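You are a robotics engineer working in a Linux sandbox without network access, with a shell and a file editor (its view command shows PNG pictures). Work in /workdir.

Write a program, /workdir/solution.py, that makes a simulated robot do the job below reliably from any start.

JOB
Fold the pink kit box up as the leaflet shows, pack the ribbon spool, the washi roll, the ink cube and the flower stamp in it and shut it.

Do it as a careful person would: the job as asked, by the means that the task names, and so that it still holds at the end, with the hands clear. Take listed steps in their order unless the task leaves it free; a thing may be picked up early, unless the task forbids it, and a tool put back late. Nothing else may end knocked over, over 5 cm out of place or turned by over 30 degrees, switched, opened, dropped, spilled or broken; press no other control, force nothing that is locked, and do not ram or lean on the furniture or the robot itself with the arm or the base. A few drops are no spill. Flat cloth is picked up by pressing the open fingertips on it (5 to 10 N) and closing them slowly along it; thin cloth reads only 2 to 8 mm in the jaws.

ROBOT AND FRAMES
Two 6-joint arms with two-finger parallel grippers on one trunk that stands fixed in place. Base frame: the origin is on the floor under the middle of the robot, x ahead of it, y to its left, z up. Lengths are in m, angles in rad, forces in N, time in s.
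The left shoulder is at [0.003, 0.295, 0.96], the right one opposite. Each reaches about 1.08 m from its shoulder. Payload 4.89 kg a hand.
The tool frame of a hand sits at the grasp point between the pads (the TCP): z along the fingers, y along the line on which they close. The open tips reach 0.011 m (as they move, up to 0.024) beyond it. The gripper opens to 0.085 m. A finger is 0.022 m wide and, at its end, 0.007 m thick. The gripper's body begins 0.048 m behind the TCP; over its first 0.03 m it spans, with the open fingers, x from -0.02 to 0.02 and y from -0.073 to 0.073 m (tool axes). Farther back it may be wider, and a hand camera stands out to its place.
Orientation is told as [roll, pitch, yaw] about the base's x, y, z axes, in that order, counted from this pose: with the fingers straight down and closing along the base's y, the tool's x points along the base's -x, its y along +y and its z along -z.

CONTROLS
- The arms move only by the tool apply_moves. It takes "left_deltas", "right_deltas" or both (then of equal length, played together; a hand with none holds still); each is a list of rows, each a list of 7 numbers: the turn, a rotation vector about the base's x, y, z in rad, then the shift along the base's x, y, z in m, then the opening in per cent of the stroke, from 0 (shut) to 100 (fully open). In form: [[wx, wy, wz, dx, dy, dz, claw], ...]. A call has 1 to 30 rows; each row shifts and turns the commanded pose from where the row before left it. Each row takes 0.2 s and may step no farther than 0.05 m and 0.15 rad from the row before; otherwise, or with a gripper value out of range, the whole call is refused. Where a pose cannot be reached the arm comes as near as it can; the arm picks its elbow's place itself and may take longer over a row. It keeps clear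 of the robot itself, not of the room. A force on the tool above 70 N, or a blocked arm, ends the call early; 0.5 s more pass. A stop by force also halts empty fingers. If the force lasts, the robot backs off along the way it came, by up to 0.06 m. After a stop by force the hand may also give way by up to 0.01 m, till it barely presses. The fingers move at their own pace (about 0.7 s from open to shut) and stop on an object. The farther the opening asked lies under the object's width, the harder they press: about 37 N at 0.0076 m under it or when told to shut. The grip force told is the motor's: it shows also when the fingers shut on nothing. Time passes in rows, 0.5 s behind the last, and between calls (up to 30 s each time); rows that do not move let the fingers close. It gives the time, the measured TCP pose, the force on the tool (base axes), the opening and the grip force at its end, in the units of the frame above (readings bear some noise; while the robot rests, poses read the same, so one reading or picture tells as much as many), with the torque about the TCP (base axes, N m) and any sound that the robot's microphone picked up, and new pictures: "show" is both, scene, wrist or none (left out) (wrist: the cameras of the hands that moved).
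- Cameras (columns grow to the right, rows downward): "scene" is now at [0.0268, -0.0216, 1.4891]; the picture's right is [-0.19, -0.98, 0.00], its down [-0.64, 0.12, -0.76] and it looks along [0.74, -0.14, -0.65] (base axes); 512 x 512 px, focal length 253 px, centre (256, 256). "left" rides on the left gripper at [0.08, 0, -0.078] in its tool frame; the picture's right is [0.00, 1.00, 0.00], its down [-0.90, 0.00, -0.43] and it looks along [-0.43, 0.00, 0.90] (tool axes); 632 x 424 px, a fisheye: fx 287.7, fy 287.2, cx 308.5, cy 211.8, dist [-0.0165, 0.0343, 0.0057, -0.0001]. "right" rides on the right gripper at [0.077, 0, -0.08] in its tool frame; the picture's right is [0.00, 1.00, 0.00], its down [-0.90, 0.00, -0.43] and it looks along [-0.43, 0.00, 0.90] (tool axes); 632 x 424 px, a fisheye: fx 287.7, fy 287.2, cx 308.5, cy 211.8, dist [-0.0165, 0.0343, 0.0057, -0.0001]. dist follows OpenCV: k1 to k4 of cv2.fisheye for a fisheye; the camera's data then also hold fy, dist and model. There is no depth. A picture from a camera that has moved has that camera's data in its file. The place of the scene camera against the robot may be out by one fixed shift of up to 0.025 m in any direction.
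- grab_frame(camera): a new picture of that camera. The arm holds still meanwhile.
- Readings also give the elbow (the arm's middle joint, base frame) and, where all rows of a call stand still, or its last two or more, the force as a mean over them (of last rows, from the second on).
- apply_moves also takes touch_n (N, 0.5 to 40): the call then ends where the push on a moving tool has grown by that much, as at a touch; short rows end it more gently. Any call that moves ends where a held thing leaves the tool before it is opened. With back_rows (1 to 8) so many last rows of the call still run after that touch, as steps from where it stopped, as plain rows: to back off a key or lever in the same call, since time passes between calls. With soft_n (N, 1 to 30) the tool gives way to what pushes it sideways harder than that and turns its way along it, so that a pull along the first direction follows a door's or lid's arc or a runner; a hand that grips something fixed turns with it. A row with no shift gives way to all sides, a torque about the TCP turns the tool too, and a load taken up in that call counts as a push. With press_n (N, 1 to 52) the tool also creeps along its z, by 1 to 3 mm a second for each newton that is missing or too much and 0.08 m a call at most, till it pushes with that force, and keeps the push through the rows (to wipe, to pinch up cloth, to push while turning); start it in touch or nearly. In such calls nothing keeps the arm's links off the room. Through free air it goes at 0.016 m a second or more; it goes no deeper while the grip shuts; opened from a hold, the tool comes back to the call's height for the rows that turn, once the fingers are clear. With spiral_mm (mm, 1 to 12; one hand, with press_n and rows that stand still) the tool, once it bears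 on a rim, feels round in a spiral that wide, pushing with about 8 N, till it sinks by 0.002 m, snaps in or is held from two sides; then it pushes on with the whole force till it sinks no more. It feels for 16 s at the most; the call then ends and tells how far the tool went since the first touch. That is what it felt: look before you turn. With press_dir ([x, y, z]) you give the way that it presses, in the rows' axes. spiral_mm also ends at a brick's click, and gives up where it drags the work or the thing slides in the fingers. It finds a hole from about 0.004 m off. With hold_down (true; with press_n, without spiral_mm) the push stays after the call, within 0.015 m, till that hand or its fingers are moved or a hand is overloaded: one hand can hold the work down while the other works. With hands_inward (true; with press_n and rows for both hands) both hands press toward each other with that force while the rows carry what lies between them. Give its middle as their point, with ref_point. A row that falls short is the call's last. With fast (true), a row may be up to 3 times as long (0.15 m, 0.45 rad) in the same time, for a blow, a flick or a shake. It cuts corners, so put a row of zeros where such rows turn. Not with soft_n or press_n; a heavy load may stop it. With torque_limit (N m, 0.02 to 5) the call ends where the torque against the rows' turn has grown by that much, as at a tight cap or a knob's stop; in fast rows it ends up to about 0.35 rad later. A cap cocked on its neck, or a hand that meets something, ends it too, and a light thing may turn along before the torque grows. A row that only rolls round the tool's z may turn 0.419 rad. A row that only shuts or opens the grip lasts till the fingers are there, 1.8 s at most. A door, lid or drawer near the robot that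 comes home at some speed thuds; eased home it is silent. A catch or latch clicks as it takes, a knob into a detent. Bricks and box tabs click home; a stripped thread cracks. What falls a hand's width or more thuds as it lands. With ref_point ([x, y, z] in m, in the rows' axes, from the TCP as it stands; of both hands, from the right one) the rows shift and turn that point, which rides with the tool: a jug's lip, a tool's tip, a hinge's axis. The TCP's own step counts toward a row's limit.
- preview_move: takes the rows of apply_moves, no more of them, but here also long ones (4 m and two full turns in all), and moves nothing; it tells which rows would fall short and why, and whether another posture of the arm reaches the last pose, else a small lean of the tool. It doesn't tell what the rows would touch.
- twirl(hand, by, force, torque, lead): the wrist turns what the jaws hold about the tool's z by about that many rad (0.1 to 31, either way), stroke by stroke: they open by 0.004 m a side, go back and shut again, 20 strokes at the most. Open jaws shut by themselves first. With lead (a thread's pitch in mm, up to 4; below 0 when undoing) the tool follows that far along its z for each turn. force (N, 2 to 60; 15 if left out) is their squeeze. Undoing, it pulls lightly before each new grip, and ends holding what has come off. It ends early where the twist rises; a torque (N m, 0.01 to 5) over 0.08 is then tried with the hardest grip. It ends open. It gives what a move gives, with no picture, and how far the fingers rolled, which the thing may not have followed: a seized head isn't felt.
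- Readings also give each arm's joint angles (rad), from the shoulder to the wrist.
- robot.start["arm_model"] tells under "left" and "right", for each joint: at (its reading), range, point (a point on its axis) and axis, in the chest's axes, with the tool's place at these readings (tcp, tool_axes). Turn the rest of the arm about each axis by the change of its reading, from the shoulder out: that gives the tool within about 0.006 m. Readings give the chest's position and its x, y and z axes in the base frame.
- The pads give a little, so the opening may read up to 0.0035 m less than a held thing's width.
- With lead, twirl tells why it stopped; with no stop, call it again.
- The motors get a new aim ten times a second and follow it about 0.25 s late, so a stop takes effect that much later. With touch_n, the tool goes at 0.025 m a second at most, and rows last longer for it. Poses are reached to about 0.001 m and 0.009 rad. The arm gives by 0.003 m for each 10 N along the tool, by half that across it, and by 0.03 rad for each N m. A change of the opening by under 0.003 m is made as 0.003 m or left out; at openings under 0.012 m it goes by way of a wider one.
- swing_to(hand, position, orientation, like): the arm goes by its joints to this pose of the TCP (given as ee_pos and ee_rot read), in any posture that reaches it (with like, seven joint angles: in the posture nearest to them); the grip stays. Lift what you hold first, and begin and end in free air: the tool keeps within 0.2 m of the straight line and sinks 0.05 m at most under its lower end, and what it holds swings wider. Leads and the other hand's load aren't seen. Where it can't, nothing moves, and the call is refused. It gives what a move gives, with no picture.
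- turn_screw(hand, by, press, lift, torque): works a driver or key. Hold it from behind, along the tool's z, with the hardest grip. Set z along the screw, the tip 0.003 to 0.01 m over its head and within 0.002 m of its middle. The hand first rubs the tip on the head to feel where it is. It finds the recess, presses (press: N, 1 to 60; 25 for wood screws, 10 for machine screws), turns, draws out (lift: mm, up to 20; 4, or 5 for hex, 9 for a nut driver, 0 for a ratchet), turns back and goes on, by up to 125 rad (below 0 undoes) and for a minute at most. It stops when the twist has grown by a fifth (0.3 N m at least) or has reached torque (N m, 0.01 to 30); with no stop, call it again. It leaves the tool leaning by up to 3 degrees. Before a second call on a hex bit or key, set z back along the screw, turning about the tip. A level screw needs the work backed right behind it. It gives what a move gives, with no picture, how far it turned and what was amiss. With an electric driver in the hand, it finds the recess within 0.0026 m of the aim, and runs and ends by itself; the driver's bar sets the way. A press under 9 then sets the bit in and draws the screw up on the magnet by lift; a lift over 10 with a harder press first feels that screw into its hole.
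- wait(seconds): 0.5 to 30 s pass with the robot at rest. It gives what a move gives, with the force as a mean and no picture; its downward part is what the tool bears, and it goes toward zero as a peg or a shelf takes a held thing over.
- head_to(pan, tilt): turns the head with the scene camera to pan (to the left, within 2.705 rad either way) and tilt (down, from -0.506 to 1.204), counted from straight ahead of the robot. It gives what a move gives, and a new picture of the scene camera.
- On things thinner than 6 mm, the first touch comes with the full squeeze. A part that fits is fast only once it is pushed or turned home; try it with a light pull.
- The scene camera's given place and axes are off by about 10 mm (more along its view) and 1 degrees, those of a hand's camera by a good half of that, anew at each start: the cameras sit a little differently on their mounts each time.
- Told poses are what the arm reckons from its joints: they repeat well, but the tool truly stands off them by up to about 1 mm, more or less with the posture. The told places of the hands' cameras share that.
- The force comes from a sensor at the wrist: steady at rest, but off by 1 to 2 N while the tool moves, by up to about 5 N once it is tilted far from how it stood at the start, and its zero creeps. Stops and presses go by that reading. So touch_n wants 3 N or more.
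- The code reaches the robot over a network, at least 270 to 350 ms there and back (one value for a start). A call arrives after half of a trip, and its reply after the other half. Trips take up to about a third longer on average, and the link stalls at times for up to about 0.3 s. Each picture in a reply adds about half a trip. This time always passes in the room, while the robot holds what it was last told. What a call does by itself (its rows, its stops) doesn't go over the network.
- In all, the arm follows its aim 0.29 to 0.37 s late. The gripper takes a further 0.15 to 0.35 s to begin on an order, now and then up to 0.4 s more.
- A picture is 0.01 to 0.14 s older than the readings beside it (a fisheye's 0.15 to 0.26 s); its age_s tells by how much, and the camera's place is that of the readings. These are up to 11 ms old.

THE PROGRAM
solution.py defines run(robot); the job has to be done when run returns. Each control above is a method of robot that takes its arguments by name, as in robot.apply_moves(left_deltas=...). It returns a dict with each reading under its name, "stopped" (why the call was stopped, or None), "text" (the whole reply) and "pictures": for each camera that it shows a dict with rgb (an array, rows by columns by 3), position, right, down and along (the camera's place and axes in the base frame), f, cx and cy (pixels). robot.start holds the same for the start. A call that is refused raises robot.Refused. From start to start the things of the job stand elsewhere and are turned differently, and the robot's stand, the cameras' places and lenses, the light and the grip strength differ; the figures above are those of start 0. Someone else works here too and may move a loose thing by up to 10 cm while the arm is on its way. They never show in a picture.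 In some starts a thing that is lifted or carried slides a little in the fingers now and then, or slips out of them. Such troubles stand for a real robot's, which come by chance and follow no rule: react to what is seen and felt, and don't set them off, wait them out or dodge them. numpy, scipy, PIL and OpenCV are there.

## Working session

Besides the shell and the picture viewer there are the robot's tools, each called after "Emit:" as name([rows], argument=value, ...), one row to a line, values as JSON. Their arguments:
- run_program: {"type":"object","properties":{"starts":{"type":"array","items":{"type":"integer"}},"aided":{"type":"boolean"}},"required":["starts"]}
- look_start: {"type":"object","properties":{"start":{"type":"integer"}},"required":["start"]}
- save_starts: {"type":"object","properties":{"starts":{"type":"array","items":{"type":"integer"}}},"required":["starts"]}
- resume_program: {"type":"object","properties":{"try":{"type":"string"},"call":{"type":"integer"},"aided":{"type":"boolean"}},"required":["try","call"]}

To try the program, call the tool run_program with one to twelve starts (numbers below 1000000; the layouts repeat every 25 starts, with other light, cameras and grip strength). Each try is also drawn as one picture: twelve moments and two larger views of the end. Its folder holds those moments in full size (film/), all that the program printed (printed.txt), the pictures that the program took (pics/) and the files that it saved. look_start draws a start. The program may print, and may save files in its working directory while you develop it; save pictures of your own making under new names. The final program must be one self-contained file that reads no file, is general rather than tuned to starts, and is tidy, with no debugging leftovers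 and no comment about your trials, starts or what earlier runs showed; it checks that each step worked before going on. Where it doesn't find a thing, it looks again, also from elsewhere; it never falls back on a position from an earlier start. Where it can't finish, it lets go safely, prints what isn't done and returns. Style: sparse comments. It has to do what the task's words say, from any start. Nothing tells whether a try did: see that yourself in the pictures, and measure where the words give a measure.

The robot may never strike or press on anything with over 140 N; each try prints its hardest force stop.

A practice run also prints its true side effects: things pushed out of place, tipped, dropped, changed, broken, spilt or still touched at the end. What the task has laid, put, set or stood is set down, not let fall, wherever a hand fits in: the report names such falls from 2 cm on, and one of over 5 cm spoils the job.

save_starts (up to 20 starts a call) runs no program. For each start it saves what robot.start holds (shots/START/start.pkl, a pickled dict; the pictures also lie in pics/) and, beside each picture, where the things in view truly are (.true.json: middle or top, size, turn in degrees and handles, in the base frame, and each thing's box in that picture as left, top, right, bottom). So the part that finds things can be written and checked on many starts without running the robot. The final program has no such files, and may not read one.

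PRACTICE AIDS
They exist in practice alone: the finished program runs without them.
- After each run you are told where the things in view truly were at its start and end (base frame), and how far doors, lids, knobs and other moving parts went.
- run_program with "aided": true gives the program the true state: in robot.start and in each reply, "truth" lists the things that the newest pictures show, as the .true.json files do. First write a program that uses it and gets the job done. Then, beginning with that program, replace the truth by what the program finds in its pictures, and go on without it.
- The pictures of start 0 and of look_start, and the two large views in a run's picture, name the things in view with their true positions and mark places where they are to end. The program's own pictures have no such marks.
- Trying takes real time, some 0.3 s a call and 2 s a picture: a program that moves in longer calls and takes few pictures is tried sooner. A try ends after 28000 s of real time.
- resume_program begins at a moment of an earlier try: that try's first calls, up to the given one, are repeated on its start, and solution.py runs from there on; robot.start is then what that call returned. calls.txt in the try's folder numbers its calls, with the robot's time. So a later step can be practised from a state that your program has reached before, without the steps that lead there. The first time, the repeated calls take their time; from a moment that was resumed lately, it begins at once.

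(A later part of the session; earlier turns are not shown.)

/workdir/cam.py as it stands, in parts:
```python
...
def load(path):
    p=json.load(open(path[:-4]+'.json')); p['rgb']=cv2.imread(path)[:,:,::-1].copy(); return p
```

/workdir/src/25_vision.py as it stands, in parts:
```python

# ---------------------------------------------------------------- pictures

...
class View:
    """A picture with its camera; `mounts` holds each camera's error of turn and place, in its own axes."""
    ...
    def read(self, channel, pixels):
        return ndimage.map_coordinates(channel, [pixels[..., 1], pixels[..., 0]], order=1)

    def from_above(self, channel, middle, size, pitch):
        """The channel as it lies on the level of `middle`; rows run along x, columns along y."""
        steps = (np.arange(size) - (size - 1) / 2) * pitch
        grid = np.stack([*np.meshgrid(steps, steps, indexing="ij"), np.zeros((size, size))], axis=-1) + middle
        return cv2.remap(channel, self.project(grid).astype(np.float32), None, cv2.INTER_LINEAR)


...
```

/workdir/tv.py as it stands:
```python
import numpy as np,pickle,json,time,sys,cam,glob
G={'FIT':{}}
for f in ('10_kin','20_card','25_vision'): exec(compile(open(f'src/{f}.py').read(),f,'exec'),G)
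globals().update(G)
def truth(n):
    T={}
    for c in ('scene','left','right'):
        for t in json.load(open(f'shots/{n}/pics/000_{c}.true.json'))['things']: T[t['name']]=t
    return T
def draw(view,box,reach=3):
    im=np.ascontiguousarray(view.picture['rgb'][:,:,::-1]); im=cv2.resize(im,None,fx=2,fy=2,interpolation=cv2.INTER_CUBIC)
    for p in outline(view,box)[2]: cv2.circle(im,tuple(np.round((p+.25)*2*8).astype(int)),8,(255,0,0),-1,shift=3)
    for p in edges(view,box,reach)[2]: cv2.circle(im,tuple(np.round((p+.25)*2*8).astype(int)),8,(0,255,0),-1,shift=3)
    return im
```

```bash
cd /workdir && cat runs/022_start62/log.txt | cut -c1-220; cat runs/023_start62/log.txt | cut -c1-220
```

```text
plan right (array([-81.6, -30. ,   0. ]), 1) 0.0084 (0, 50, 2.8) (array([ 5., 58., 30.]), np.float64(0.91), array([0.49, 0.63]))
#2 t7 l hold tcp[ 3. 59. 26.] e[0. 0. 0.] F[-1.5 -6.1 27.8] w0 |  
   STOP stopped in row 12 (right hand): the force on the tool changed by as much as was asked; the
#4 t15 r touch -0.8 tcp[-107.  -30.   21.] e[0. 0. 0.] F[0.  0.7 0.8] w60 |  
#5 t17 r in tcp[-100.  -29.   21.] e[-3.5  0.7  0. ] F[-8.1  0.5  1.2] w62 |  
#6 t18 r in tcp[-99. -30.  21.] e[-4.1  0.2 -0.1] F[-10.7  -0.1   1.6] w63 |  
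#7 t24 r arc tcp[-75. -30.  62.] e[-2.1  0.4  2.3] F[-7.6 -2.   6.3] w62 |  
#8 t26 r over tcp[-30. -29.  44.] e[-0.7  0.7  4.2] F[-3.5  0.4  7.6] w63 |  
#9 t34 r waited tcp[-30. -29.  43.] e[-0.4  0.9  3.7] F[-2.8  0.6  6.7] w62 |  
#10 t37 r free tcp[-76. -30.  83.] e[-0.4 -0.1 -0.4] F[-0.1  0.6 -0.2] w60 |  
plan right (array([ 81.6, -30. ,   0. ]), -1) 0.0058 (0, 50, 2.8) (array([-0., 62., 28.]), np.float64(0.73), array([0.11, 0.79]))
#13 t44 l hold tcp[-2. 62. 25.] e[0. 0. 0.] F[-4.1 -5.1 29.7] w0 |  
   STOP stopped in row 13 (right hand): the force on the tool changed by as much as was asked; the
#15 t50 r touch -1.2 tcp[107. -30.  21.] e[0. 0. 0.] F[-0.8  0.4  2.2] w60 |  
#16 t52 r in tcp[100. -30.  21.] e[2.9 0.2 0.9] F[9.1 1.6 0.7] w62 |  
#17 t53 r in tcp[ 99. -30.  21.] e[ 3.5 -0.1  1. ] F[ 9.3 -0.1  0.7] w62 |  
#18 t54 r in tcp[ 98. -31.  21.] e[ 3.4 -0.6  0.6] F[11.7  0.   0.4] w63 |  
#19 t60 r arc tcp[ 75. -31.  61.] e[ 3.  -0.9  2.2] F[ 6.5 -1.1  4. ] w62 |  
#20 t62 r over tcp[ 31. -30.  43.] e[ 1.7 -0.4  4. ] F[ 4.2 -1.2  8.9] w63 |  
#21 t70 r waited tcp[ 30. -30.  42.] e[ 0.9 -0.   3.3] F[ 3.  -1.2  8.1] w63 |  
#22 t72 r free tcp[ 75. -30.  84.] e[-0.1 -0.2 -0.1] F[ 0.1 -0.3  0. ] w60 |  
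plan right 4.71238898038469 0.0117 (0, 100, 2.8) (array([  0., 105.,  30.]), np.float64(0.73), array([0.08, 0.54]))
#26 t80 l hold tcp[ -1. 106.  26.] e[0. 0. 0.] F[-2.6 -5.  29.2] w0 |  
#28 t90 r fork tcp[ -82. -102.   49.] e[ 0.1 -0.3  0.2] F[-0.9  0.5 -0.2] w7 |  
#29 t93 r ear90 tcp[-43. -63.  48.] e[ 0.1 -0.  -0. ] F[ 0.5 -0.8  0.4] w7 |  
#30 t97 r peak tcp[-64. -28.  47.] e[-0.1  2.  -1.5] F[0.7 4.4 0.4] w4 |  
#32 t107 r free tcp[-43. -65.  99.] e[ 0.2  0.1 -0.3] F[-0.   0.1  0.1] w22 |  
plan right 1.5707963267948966 0.02 (0, 100, 2.8) None
#34 t114 r fork tcp[  82. -101.   49.] e[0.4 0.5 0.7] F[1.3 0.4 0.4] w6 |  
#35 t118 r ear90 tcp[ 44. -62.  49.] e[0.5 0.6 0.8] F[ 0.2 -1.   0.4] w6 |  
#36 t120 r peak tcp[ 63. -29.  49.] e[-0.4  0.4  0.6] F[0.2 0.1 0.7] w7 |  
#38 t130 r free tcp[ 44. -65. 100.] e[ 0.1 -0.   0.5] F[ 0.3 -0.2  0.3] w22 |  
plan left 1.5707963267948966 0.0117 (0, -140, 2.8) (array([  -3., -140.,   31.]), np.float64(-0.14), array([ 0.3 , -0.04]))
#41 t138 r hold tcp[  -4. -140.   28.] e[0. 0. 0.] F[-3.8  0.9 28.5] w0 |  
#43 t144 l fork tcp[-82. 102.  49.] e[-0.8  0.6  0.3] F[-0.7  0.   0.4] w6 |  
#44 t148 l ear90 tcp[-44.  63.  49.] e[0.  0.3 0.5] F[-0.   0.8  0.4] w6 |  
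#45 t151 l peak tcp[-64.  30.  48.] e[-0.7 -0.  -0. ] F[ 0.5 -0.7  0.4] w7 |  
#47 t161 l free tcp[-44.  65.  99.] e[-0.8  0.7 -0.4] F[-0.   0.2 -0.5] w22 |  
plan left 4.71238898038469 0.02 (0, -140, 2.8) None
#49 t168 l fork tcp[ 82. 101.  48.] e[ 0.2 -0.2 -0.5] F[0.9 0.3 1.1] w6 |  
#50 t172 l ear90 tcp[44. 62. 48.] e[ 0.7 -0.5 -0.2] F[-0.3  0.8  1.1] w7 |  
#51 t175 l peak tcp[63. 28. 47.] e[-0.4 -1.9 -1.4] F[-0.4 -2.8  0.4] w3 |  
#53 t185 l free tcp[44. 64. 99.] e[ 0.2 -0.7 -0.6] F[-0.7 -0.2  0.2] w22 |  
CHECKPOINT ears 54
plan right -1 -0.0004 (0, 25, 2.8) (array([-3., 30., 30.]), np.float64(-0.49), array([-0.21,  0.51]))
#57 t193 l hold tcp[-3. 29. 26.] e[0. 0. 0.] F[-0.5 -2.9 27.9] w0 |  
   STOP stopped in row 11 (right hand): the force on the tool changed by as much as was asked; the
#59 t199 r touch -1.0 tcp[  -1. -147.   21.] e[0. 0. 0.] F[ 0.7 -0.1  2.1] w60 |  
#60 t200 r in tcp[  -0. -138.   21.] e[-0.1 -0.3  0.6] F[ 0.2 -2.8  2.7] w61 |  
#61 t202 r in tcp[   0. -137.   21.] e[ 0.5 -2.1  0.2] F[-2.2 -7.   2.5] w62 |  
#63 t211 r arc tcp[  0. -83. 100.] e[ 0.3 -0.7  1.1] F[-0.1 -3.1  2.2] w61 | in=14 Lbe=85 Rbe=89 top=37 fr=34 Ls=82 Rfe=86 Rs=82 Lfe=89 box [-0.1  1.   1. ] 0 t0
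#64 t214 r up tcp[  0. -30. 107.] e[0.4 0.4 1.6] F[ 1.  -1.4  3.2] w61 | in=12 Lbe=85 Rbe=89 top=51 Ls=82 Rs=82 fr=63 Rfe=86 Lfe=89 box [-0.1  1.   1. ] 0 t0
#65 t217 r free tcp[   1. -133.  117.] e[0.5 0.4 0.6] F[ 0.1 -0.2  0.6] w60 | Lbe=85 in=1 Rbe=89 Ls=82 Rs=82 top=24 Lfe=89 Rfe=86 fr=29 box [-0.1  1.   1. ] 0 t0
#67 t222 r up2 tcp[  0. -94. 105.] e[0.4 0.3 0.9] F[-0.1 -2.   1.1] w32 | in=5 top=37 Lbe=85 Rbe=89 fr=70 Ls=82 Rs=82 Rfe=86 Lfe=89 box [-0.1  1.   1. ] 0 t0
#68 t229 r down tcp[  0. -53.  30.] e[0.2 1.4 2.2] F[0.2 1.5 3.7] w33 | in=54 fr=91 top=98 Rfe=92 Lfe=92 Lbe=85 Rbe=89 Ls=91 Rs=91 box [-0.1  1.   1. ] 0 t0
#72 t238 r pinch tcp[  0. -62.  30.] e[0.5 1.1 1.7] F[-0.5  2.1  3.5] w9 | in=108 fr=90 top=72 Rfe=90 Lfe=90 Lbe=85 Rbe=89 Ls=89 Rs=89 box [-0.1  1.   1. ] 0 t0
   TXT heard: click, click
#74 t245 r pressed tcp[  1. -61.  74.] e[ 0.8  1.8 14.9] F[-5.8 -0.9 28.7] w0 | top=88 in=92 fr=90 Lbe=85 Rbe=89 Rfe=91 Lfe=91 Ls=89 Rs=89 box [-0.1  1.   1. ] 0 t0
#75 t247 r free tcp[  1. -63.  99.] e[ 0.7  0.6 -0.1] F[ 0.4 -0.5  0.2] w0 | top=89 Lbe=85 Rbe=89 in=90 fr=89 Ls=89 Rs=89 Rfe=90 Lfe=90 box [-0.1  1.   1. ] 0 t0
CHECKPOINT front 76
plan left (array([-77., 195.,   0.]), -1) 0.0027 (30, 130, 2.8) (array([ 30., 127.,  31.]), np.float64(1.43), array([-0.08, -0.54]))
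#80 t262 r hold tcp[ 30. 126.  28.] e[0. 0. 0.] F[-0.8  2.4 28.5] w0 |  
   STOP stopped in row 13 (left hand): the force on the tool changed by as much as was asked; the 
#82 t269 l touch -1.3 tcp[-95. 196.  21.] e[0. 0. 0.] F[0.8 0.4 3.1] w61 |  
#83 t271 l in tcp[-87. 195.  20.] e[-3.1 -0.1 -0.5] F[-10.3   0.6   3.6] w63 |  
#84 t276 l arc tcp[-67. 195.  54.] e[-2.5  0.1  1.9] F[-8.5  0.6  6.4] w63 |  
#85 t278 l over tcp[-27. 195.  34.] e[-0.4 -0.4  1.3] F[-0.7 -0.6  4.4] w62 |  
#86 t285 l waited tcp[-27. 195.  34.] e[-0.4 -0.4  0.9] F[-0.4 -0.8  3.8] w62 |  
#87 t288 l free tcp[-71. 195.  83.] e[-0.2  0.1 -0.3] F[0.  0.4 0.1] w60 |  
plan left (array([ 77., 195.,   0.]), 1) 0.0044 (-30, 130, 2.8) (array([-30., 127.,  31.]), np.float64(1.43), array([-0.08, -0.54]))
#91 t295 r hold tcp[-31. 125.  28.] e[0. 0. 0.] F[ 0.2  2.8 28.3] w0 |  
   STOP stopped in row 14 (left hand): the force on the tool changed by as much as was asked; the 
#93 t302 l touch -1.7 tcp[ 95. 196.  21.] e[0. 0. 0.] F[-1.1 -0.7  2.6] w60 |  
#94 t303 l in tcp[ 86. 195.  21.] e[2.3 0.3 0.8] F[10.1 -0.1  0.5] w62 |  
#95 t308 l arc tcp[ 66. 195.  54.] e[2.4 0.3 2.4] F[6.8 1.  5.5] w62 |  
#96 t311 l over tcp[ 27. 194.  34.] e[ 0.  -0.6  0.9] F[ 4.2 -0.   3.2] w61 |  
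#97 t318 l waited tcp[ 27. 194.  33.] e[-0.2 -0.6  0.8] F[ 3.9 -0.3  2.7] w61 |  
#98 t321 l free tcp[ 71. 194.  84.] e[-0.1 -0.6  0.1] F[-0.1 -0.3  0.2] w60 |  
CHECKPOINT wings 99
plan left (array([ 40. , 237.6,   0. ]), 1) 0.0115 (-30, 130, 2.8) None
   STOP stopped in row 12 (left hand): the force on the tool changed by as much as was asked; the 
#101 t329 l touch -1.3 tcp[ 39. 255.  21.] e[0. 0. 0.] F[ 0.2 -0.3  1.5] w60 |  
#102 t331 l in tcp[ 40. 247.  20.] e[-0.3  2.9 -0.1] F[0.8 9.1 0.9] w62 |  
#103 t332 l in tcp[ 41. 246.  20.] e[0.7 3.2 0.1] F[1.9 9.5 0. ] w62 |  
#104 t334 l in tcp[ 41. 246.  20.] e[ 0.8  4.  -0.2] F[ 2.8 10.4  0.6] w62 |  
#105 t338 l arc tcp[ 41. 228.  53.] e[1.1 3.1 2.4] F[1.2 7.1 5. ] w62 |  
#106 t341 l over tcp[ 41. 192.  41.] e[0.6 0.1 1.9] F[-1.6  2.4  4.6] w61 |  
#107 t348 l waited tcp[ 41. 192.  41.] e[ 0.7 -0.2  1.6] F[-1.2  2.   4.2] w61 |  
#108 t350 l free tcp[ 40. 232.  84.] e[0.1 0.5 0.1] F[-1.   0.2 -0.6] w61 |  
CHECKPOINT lid 109
plan left (-1, np.float64(1.5707963267948966), np.float64(0.7853981633974483)) 0.0117 (0, -8, 2.8) (array([ 0., -5., 31.]), np.float64(1.43), array([-0.04, -0.3 ]))
#112 t360 r hold tcp[-1. -6. 28.] e[0. 0. 0.] F[-2.2  1.6 29.1] w0 |  
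#114 t367 l grip tcp[-77. 193.  35.] e[ 0.4 -0.2 -0.3] F[-0.8 -1.2 -3.4] w3 |  
#115 t371 l 55 tcp[-77. 103. 125.] e[ 0.1  0.4 -0.8] F[-0.1  0.8 -1.3] w3 | Lw=90 in=90 fr=89 top=89 Lfe=90 Ls=89 Rs=89 lid=7 bk=55 Rbe=89 box [0. 0. 1.] 0 t0
#117 t378 l free tcp[-77. 165. 144.] e[-0.3  0.1 -0.4] F[-0.8  0.1 -0.5] w40 | in=90 fr=89 top=89 Lfe=90 Ls=89 Rs=89 Lw=90 Rbe=89 Lbe=85 bk=23 box [ 0.1 -1.   1. ] 0 t0
plan left (np.float64(1.5707963267948966), 0.5) 0.0054 (0, -63.3, 51) (array([ -2., -66.,  79.]), np.float64(0.91), array([-0.34, -0.43]))
#120 t390 r hold tcp[ -4. -68.  76.] e[0. 0. 0.] F[ 0.8  1.3 27.6] w0 |  
#122 t400 l swept tcp[  0.  36. 159.] e[0.  0.7 0.6] F[-1.1  0.8 -0.8] w0 | top=89 fr=90 in=90 lid=26 flap=74 Lfe=90 Rw=90 Lw=90 Ls=89 Rs=89 box [ 0.1 -1.   4. ] 0 t2
#124 t411 l back tcp[ -0. 189. 134.] e[-0.4 -0.3 -0.6] F[-2.4 -1.2 -1.5] w0 | top=89 flap=74 fr=89 in=90 Lfe=90 lid=12 Rfe=90 Lw=90 Rw=90 Ls=89 box [ 0.1 -1.   2. ] 0 t1
CHECKPOINT back 125
plan left (np.float64(1.5707963267948966), 0.5) 0.0115 fence (array([  0., -84.,  41.]), np.float64(1.43), array([-0.08, -0.59]))
#128 t418 r fence tcp[  1. -83.  41.] e[ 0.7  0.5 -0.3] F[-1.   0.3  2.5] w85 |  
#130 t423 l shutting tcp[  0. 115. 169.] e[0.  0.1 0.7] F[-2.  -0.3 -2.2] w0 | top=89 fr=89 in=90 flap=74 Lfe=90 lid=14 Lw=90 Rw=90 Rs=89 Ls=89 box [0. 0. 2.] 0 t1
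#131 t426 l shutting tcp[  0.  25. 153.] e[ 0.2 -0.2  1. ] F[-1.6  0.4 -1.1] w0 | top=89 fr=89 in=90 flap=74 lid=34 Lfe=90 Rw=90 Lw=90 Rs=89 Ls=89 box [ 0.1 -1.   2. ] 0 t1
#132 t429 l shutting tcp[  0.  -4. 119.] e[ 0.1 -0.   0.9] F[-2.2 -0.  -0.6] w0 | top=89 fr=89 in=90 lid=59 flap=74 Lfe=90 Rw=90 Lw=90 Rs=89 bk=90 box [ 0.1 -1.   2. ] 0 t0
#133 t432 r lifted tcp[  1. -91.  97.] e[ 0.6 -0.4 -0.6] F[-0.9 -0.7  2.4] w85 | flap=74 lid=59 top=89 fr=89 Rw=90 Lw=90 bk=90 Rs=89 Ls=89 Rbe=90 Lbe=90 box [ 0.1 -1.   1. ] 0 t0
#134 t434 r tucked tcp[  1. -65.  86.] e[ 0.8 -0.5 -0. ] F[-1.1 -2.3  1.8] w85 | flap=95 top=89 lid=61 fr=89 Rw=90 Lw=90 bk=90 Rs=89 Ls=89 Rbe=90 Lbe=90 box [0.4 4.1 1. ] 0 t0
#135 t436 l both tcp[ -0.  -8. 112.] e[-0.2  0.6  1. ] F[-2.2  0.4 -0.3] w0 | flap=95 top=89 lid=65 fr=89 Rw=90 Lw=90 bk=90 Rs=89 Ls=89 Rbe=90 Lbe=90 box [-0.6  4.   1. ] 0 t0
#136 t438 l both tcp[ -0. -11. 105.] e[-0.5  0.5  1.1] F[-1.6  0.5  0.4] w0 | flap=92 top=89 lid=70 fr=89 Rw=90 Lw=90 bk=90 Rs=89 Ls=89 Rbe=90 Lbe=90 box [-0.6  4.   1. ] 0 t0
#137 t440 l both tcp[  0. -12. 104.] e[0.2 2.1 9. ] F[-5.8  6.6 15.3] w0 | flap=92 top=89 lid=70 fr=89 Rw=90 Lw=90 Rs=89 Ls=89 
#139 t443 l shutting tcp[  1. -13. 104.] e[ 0.9  2.  12.4] F[-7.1  5.2 20.8] w0 | lid=70 flap=91 top=89 fr=89 Rw=90 Lw=90 Rs=89 Ls=89 
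   STOP stopped in row 3 (left hand): the force on the tool changed by as much as was asked; the c
#140 t445 l shutting tcp[  1. -13. 104.] e[0. 0. 0.] F[-2.1  1.5  3.4] w0 | lid=71 flap=89 top=91 fr=89 Rw=90 Lw=90 Rs=89 Ls=89 
   STOP stopped in row 8 (left hand): the force on the tool changed by as much as was asked; the c
#141 t448 l shutting tcp[  0. -17.  79.] e[0. 0. 0.] F[-2.2 -0.1  2.2] w0 | lid=88 top=91 flap=6 fr=89 Lw=90 Rw=90 Ls=89 Rs=89 bk=90 
   STOP stopped in row 6 (left hand): the force on the tool changed by as much as was asked; the c
#142 t451 l press tcp[  0. -17.  78.] e[0. 0. 0.] F[-2.8 -0.6  1.4] w0 | lid=88 top=91 flap=-4 in=88 fr=89 Lw=90 Rw=90 Ls=89 Rs=89 bk=90 
CHECKPOINT pressed 142
#144 t465 l off tcp[ -0. -18.  78.] e[-0.2  0.7  3.1] F[-3.5  1.9  6.4] w0 | lid=88 top=91 flap=-1 fr=89 Lw=90 Rw=90 Ls=89 Rs=89 
#145 t467 l off tcp[ -1. -20.  91.] e[-0.9 -1.2 -1.1] F[-1.2 -1.  -1.8] w0 | flap=3 lid=81 top=91 fr=89 Lw=90 Rw=90 Ls=89 Rs=89 
#146 t470 l off tcp[ -1. -20. 176.] e[-0.7 -1.  -1.1] F[-1.7 -1.3 -2.3] w0 | flap=12 top=91 fr=89 lid=76 Lw=90 Rw=90 Ls=89 Rs=89 box [ 0.3 -2.   1. ] 0 t0
#148 t486 l later tcp[ -1. -20. 176.] e[-0.7 -1.  -1. ] F[-1.6 -1.  -2.7] w0 | flap=12 top=91 fr=89 lid=76 Lw=90 Rw=89 Ls=89 Rs=89 box [ 0.3 -2.   1. ] 0 t0
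plan left -1 0.0115 fence (array([  0., -84.,  41.]), np.float64(1.43), array([-0.08, -0.59]))
#128 t418 r fence tcp[  0. -84.  40.] e[ 0.   0.4 -0.5] F[-1.1 -0.2  2.8] w85 |  
#130 t426 l shutting tcp[  0. 136. 126.] e[ 0.  -0.5 -0.3] F[-3.4 -0.7 -3.7] w85 | top=89 fr=89 in=90 lid=15 Rfe=90 Lfe=90 flap=74 Lw=90 Rw=90 Rs=89 box [0. 0. 2.] 0 t0
#131 t430 l shutting tcp[-0. 58. 94.] e[-0.   0.1  0.3] F[-2.4 -0.5 -2. ] w85 | top=89 fr=89 lid=35 in=90 Rfe=90 Lfe=90 bk=90 Rbe=90 Lbe=90 Lw=90 box [ 0.1 -1.   1. ] 0 t0
#132 t432 l shutting tcp[ 0. 43. 68.] e[0.3 0.6 0.4] F[-1.8  0.6 -1.6] w85 | top=89 fr=89 in=90 lid=59 bk=90 Rfe=90 Lfe=90 flap=74 Rbe=90 Lbe=90 box [ 1.1 -0.9  2. ] 0 t0
#133 t435 r lifted tcp[ -0. -95.  97.] e[-0.2 -0.4 -0.8] F[-0.7 -0.4  1.6] w85 | lid=59 flap=74 bk=90 top=89 Lbe=90 Rbe=90 fr=89 Lw=90 Rw=90 Ls=89 Rs=89 box [ 0.1 -1.   1. ] 0 t0
#134 t438 r tucked tcp[ -0. -64.  87.] e[-0.  -0.2  0.2] F[ 0.4 -1.7  3.2] w85 | flap=104 lid=60 top=89 bk=90 fr=89 Lbe=90 Rbe=90 Lw=90 Rw=90 Ls=89 Rs=89 box [0. 0. 1.] 0 t0
#135 t439 l both tcp[ 0. 41. 67.] e[0.  0.8 0.3] F[-1.7  1.3 -1.1] w85 | flap=104 top=89 lid=64 bk=90 fr=89 Lbe=90 Rbe=90 Lw=90 Rw=90 Ls=89 Rs=89 box [0. 0. 1.] 0 t0
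#136 t441 l both tcp[ 0. 38. 65.] e[0.1 0.2 0.6] F[-1.8  0.8  0.4] w85 | flap=104 top=89 lid=67 fr=89 bk=90 Lbe=90 Rbe=90 Lw=90 Rw=90 Ls=89 Rs=89 box [ 0.1 -1.   1. ] 0 t0
#137 t442 l both tcp[-0. 35. 63.] e[-0.2 -0.3  1.1] F[-1.4  0.9  1.7] w86 | flap=102 top=89 lid=71 fr=89 bk=90 Lbe=90 Lw=90 Rw=90 Ls=89 Rs=89 box [ 0.1 -1.   1. ] 0 t0
#138 t444 l shutting tcp[-0. 35. 61.] e[-0.   0.9  0.8] F[-1.6  1.   1.7] w86 | flap=97 top=89 lid=76 fr=89 bk=89 Lbe=90 Lw=90 Rw=90 Ls=89 Rs=89 box [1.  0.1 1. ] 0 t0
#140 t448 l shutting tcp[-0. 32. 57.] e[-0.2  0.3  0.6] F[-1.   0.4  0.9] w85 | lid=83 bk=88 top=89 flap=94 Lbe=90 fr=89 Lw=90 Rw=90 Ls=89 Rs=89 box [-0.2 -6.1  1. ] 0 t0
#141 t450 l shutting tcp[-0. 29. 52.] e[-0.4 -0.4 -0.8] F[-0.7  0.6  1.6] w85 | lid=90 bk=90 top=89 Lbe=90 flap=90 fr=89 Lw=90 Rw=90 Ls=89 Rs=89 Lfe=90 box [-0.  -7.1  1. ] 0 t0
#142 t452 l shutting tcp[-0. 28. 50.] e[-0.2 -0.2  0.3] F[-0.9 -0.8  2.7] w85 | lid=93 bk=90 top=89 Lbe=90 fr=89 in=90 flap=88 Lw=90 Rw=90 Ls=89 Rs=89 box [-0.  -7.1  1. ] 0 t0
CHECKPOINT pressed 142
#144 t460 l off tcp[-0. 33. 60.] e[-0.1 -0.  -0.7] F[-1.7 -0.  -0.6] w85 | lid=93 bk=87 top=89 Lbe=89 flap=87 fr=89 in=90 Rw=90 Lw=90 Lfe=90 Rs=90 box [ 0.1 -8.1  1. ] 0 t0
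#145 t462 l off tcp[-0. 33. 77.] e[-0.  -0.2 -0.7] F[-0.8 -0.3 -0.4] w85 | lid=93 top=89 bk=87 Lbe=89 flap=87 fr=89 in=90 Rw=90 Lw=90 Lfe=90 Rs=90 box [ 0.1 -8.1  1. ] 0 t0
#146 t465 l off tcp[  0.  33. 162.] e[ 0.1  0.  -1.1] F[-0.9 -0.3 -0.7] w85 | top=89 flap=87 fr=89 in=90 Lfe=90 lid=93 Rw=90 Lw=90 bk=87 Rs=90 Ls=90 box [ 0.1 -8.1  1. ] 0 t0
#148 t491 l later tcp[  0.  33. 162.] e[ 0.1  0.  -1.1] F[-0.9 -0.2 -0.9] w85 | top=89 flap=87 fr=89 in=90 Lfe=90 lid=93 Rw=90 Lw=90 bk=87 Rs=90 Ls=90 box [ 0.1 -8.1  1. ] 0 t0
#150 t518 l later tcp[  0.  33. 162.] e[ 0.1  0.  -1.1] F[-0.9 -0.2 -0.7] w85 | top=89 flap=87 fr=89 in=90 Lfe=90 lid=93 Rw=90 Lw=90 bk=87 Rs=90 Ls=90 box [ 0.1 -8.1  1. ] 0 t0
#152 t544 l later tcp[  0.  33. 162.] e[ 0.1  0.  -1.1] F[-1.  -0.1 -0.8] w85 | top=89 flap=87 fr=89 in=90 Lfe=90 lid=93 Rw=90 Lw=90 bk=87 Rs=90 Ls=90 box [ 0.1 -8.1  1. ] 0 t0
```

View /workdir/start0/pics/000_scene.png

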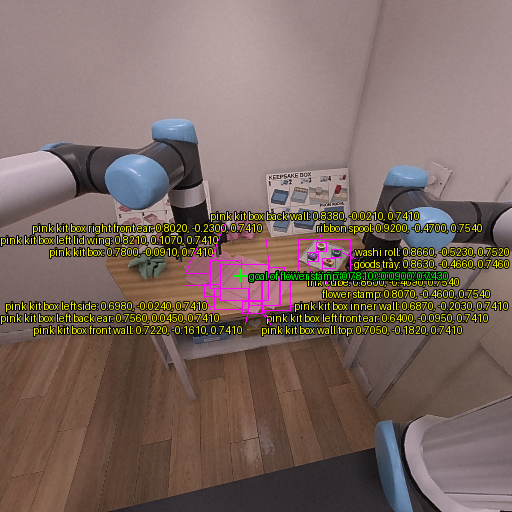

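```bash
cd /workdir && cat > /tmp/top.py <<'E'
exec(open('tv.py').read())
ims=[]
for n in range(25):
    s=pickle.load(open(f'shots/{n}/start.pkl','rb'))
    m={k:np.zeros(6) for k in MOUNT_PLAY}
    v=View('scene',s['pictures']['scene'],m)
    im=v.from_above(np.asarray(v.picture['rgb']),np.array([0.85,0.0,0.74]),380,0.004)[::-1,::-1,::-1]
    im=np.ascontiguousarray(im[80:320]); cv2.putText(im,str(n),(3,15),0,0.6,(0,255,255),2); ims.append(im)
cv2.imwrite('v.png',np.vstack([np.hstack((ims+[ims[0]*0]*3)[i:i+4]) for i in range(0,28,4)]))
E
python3 /tmp/top.py
```

```text
(no output)
```

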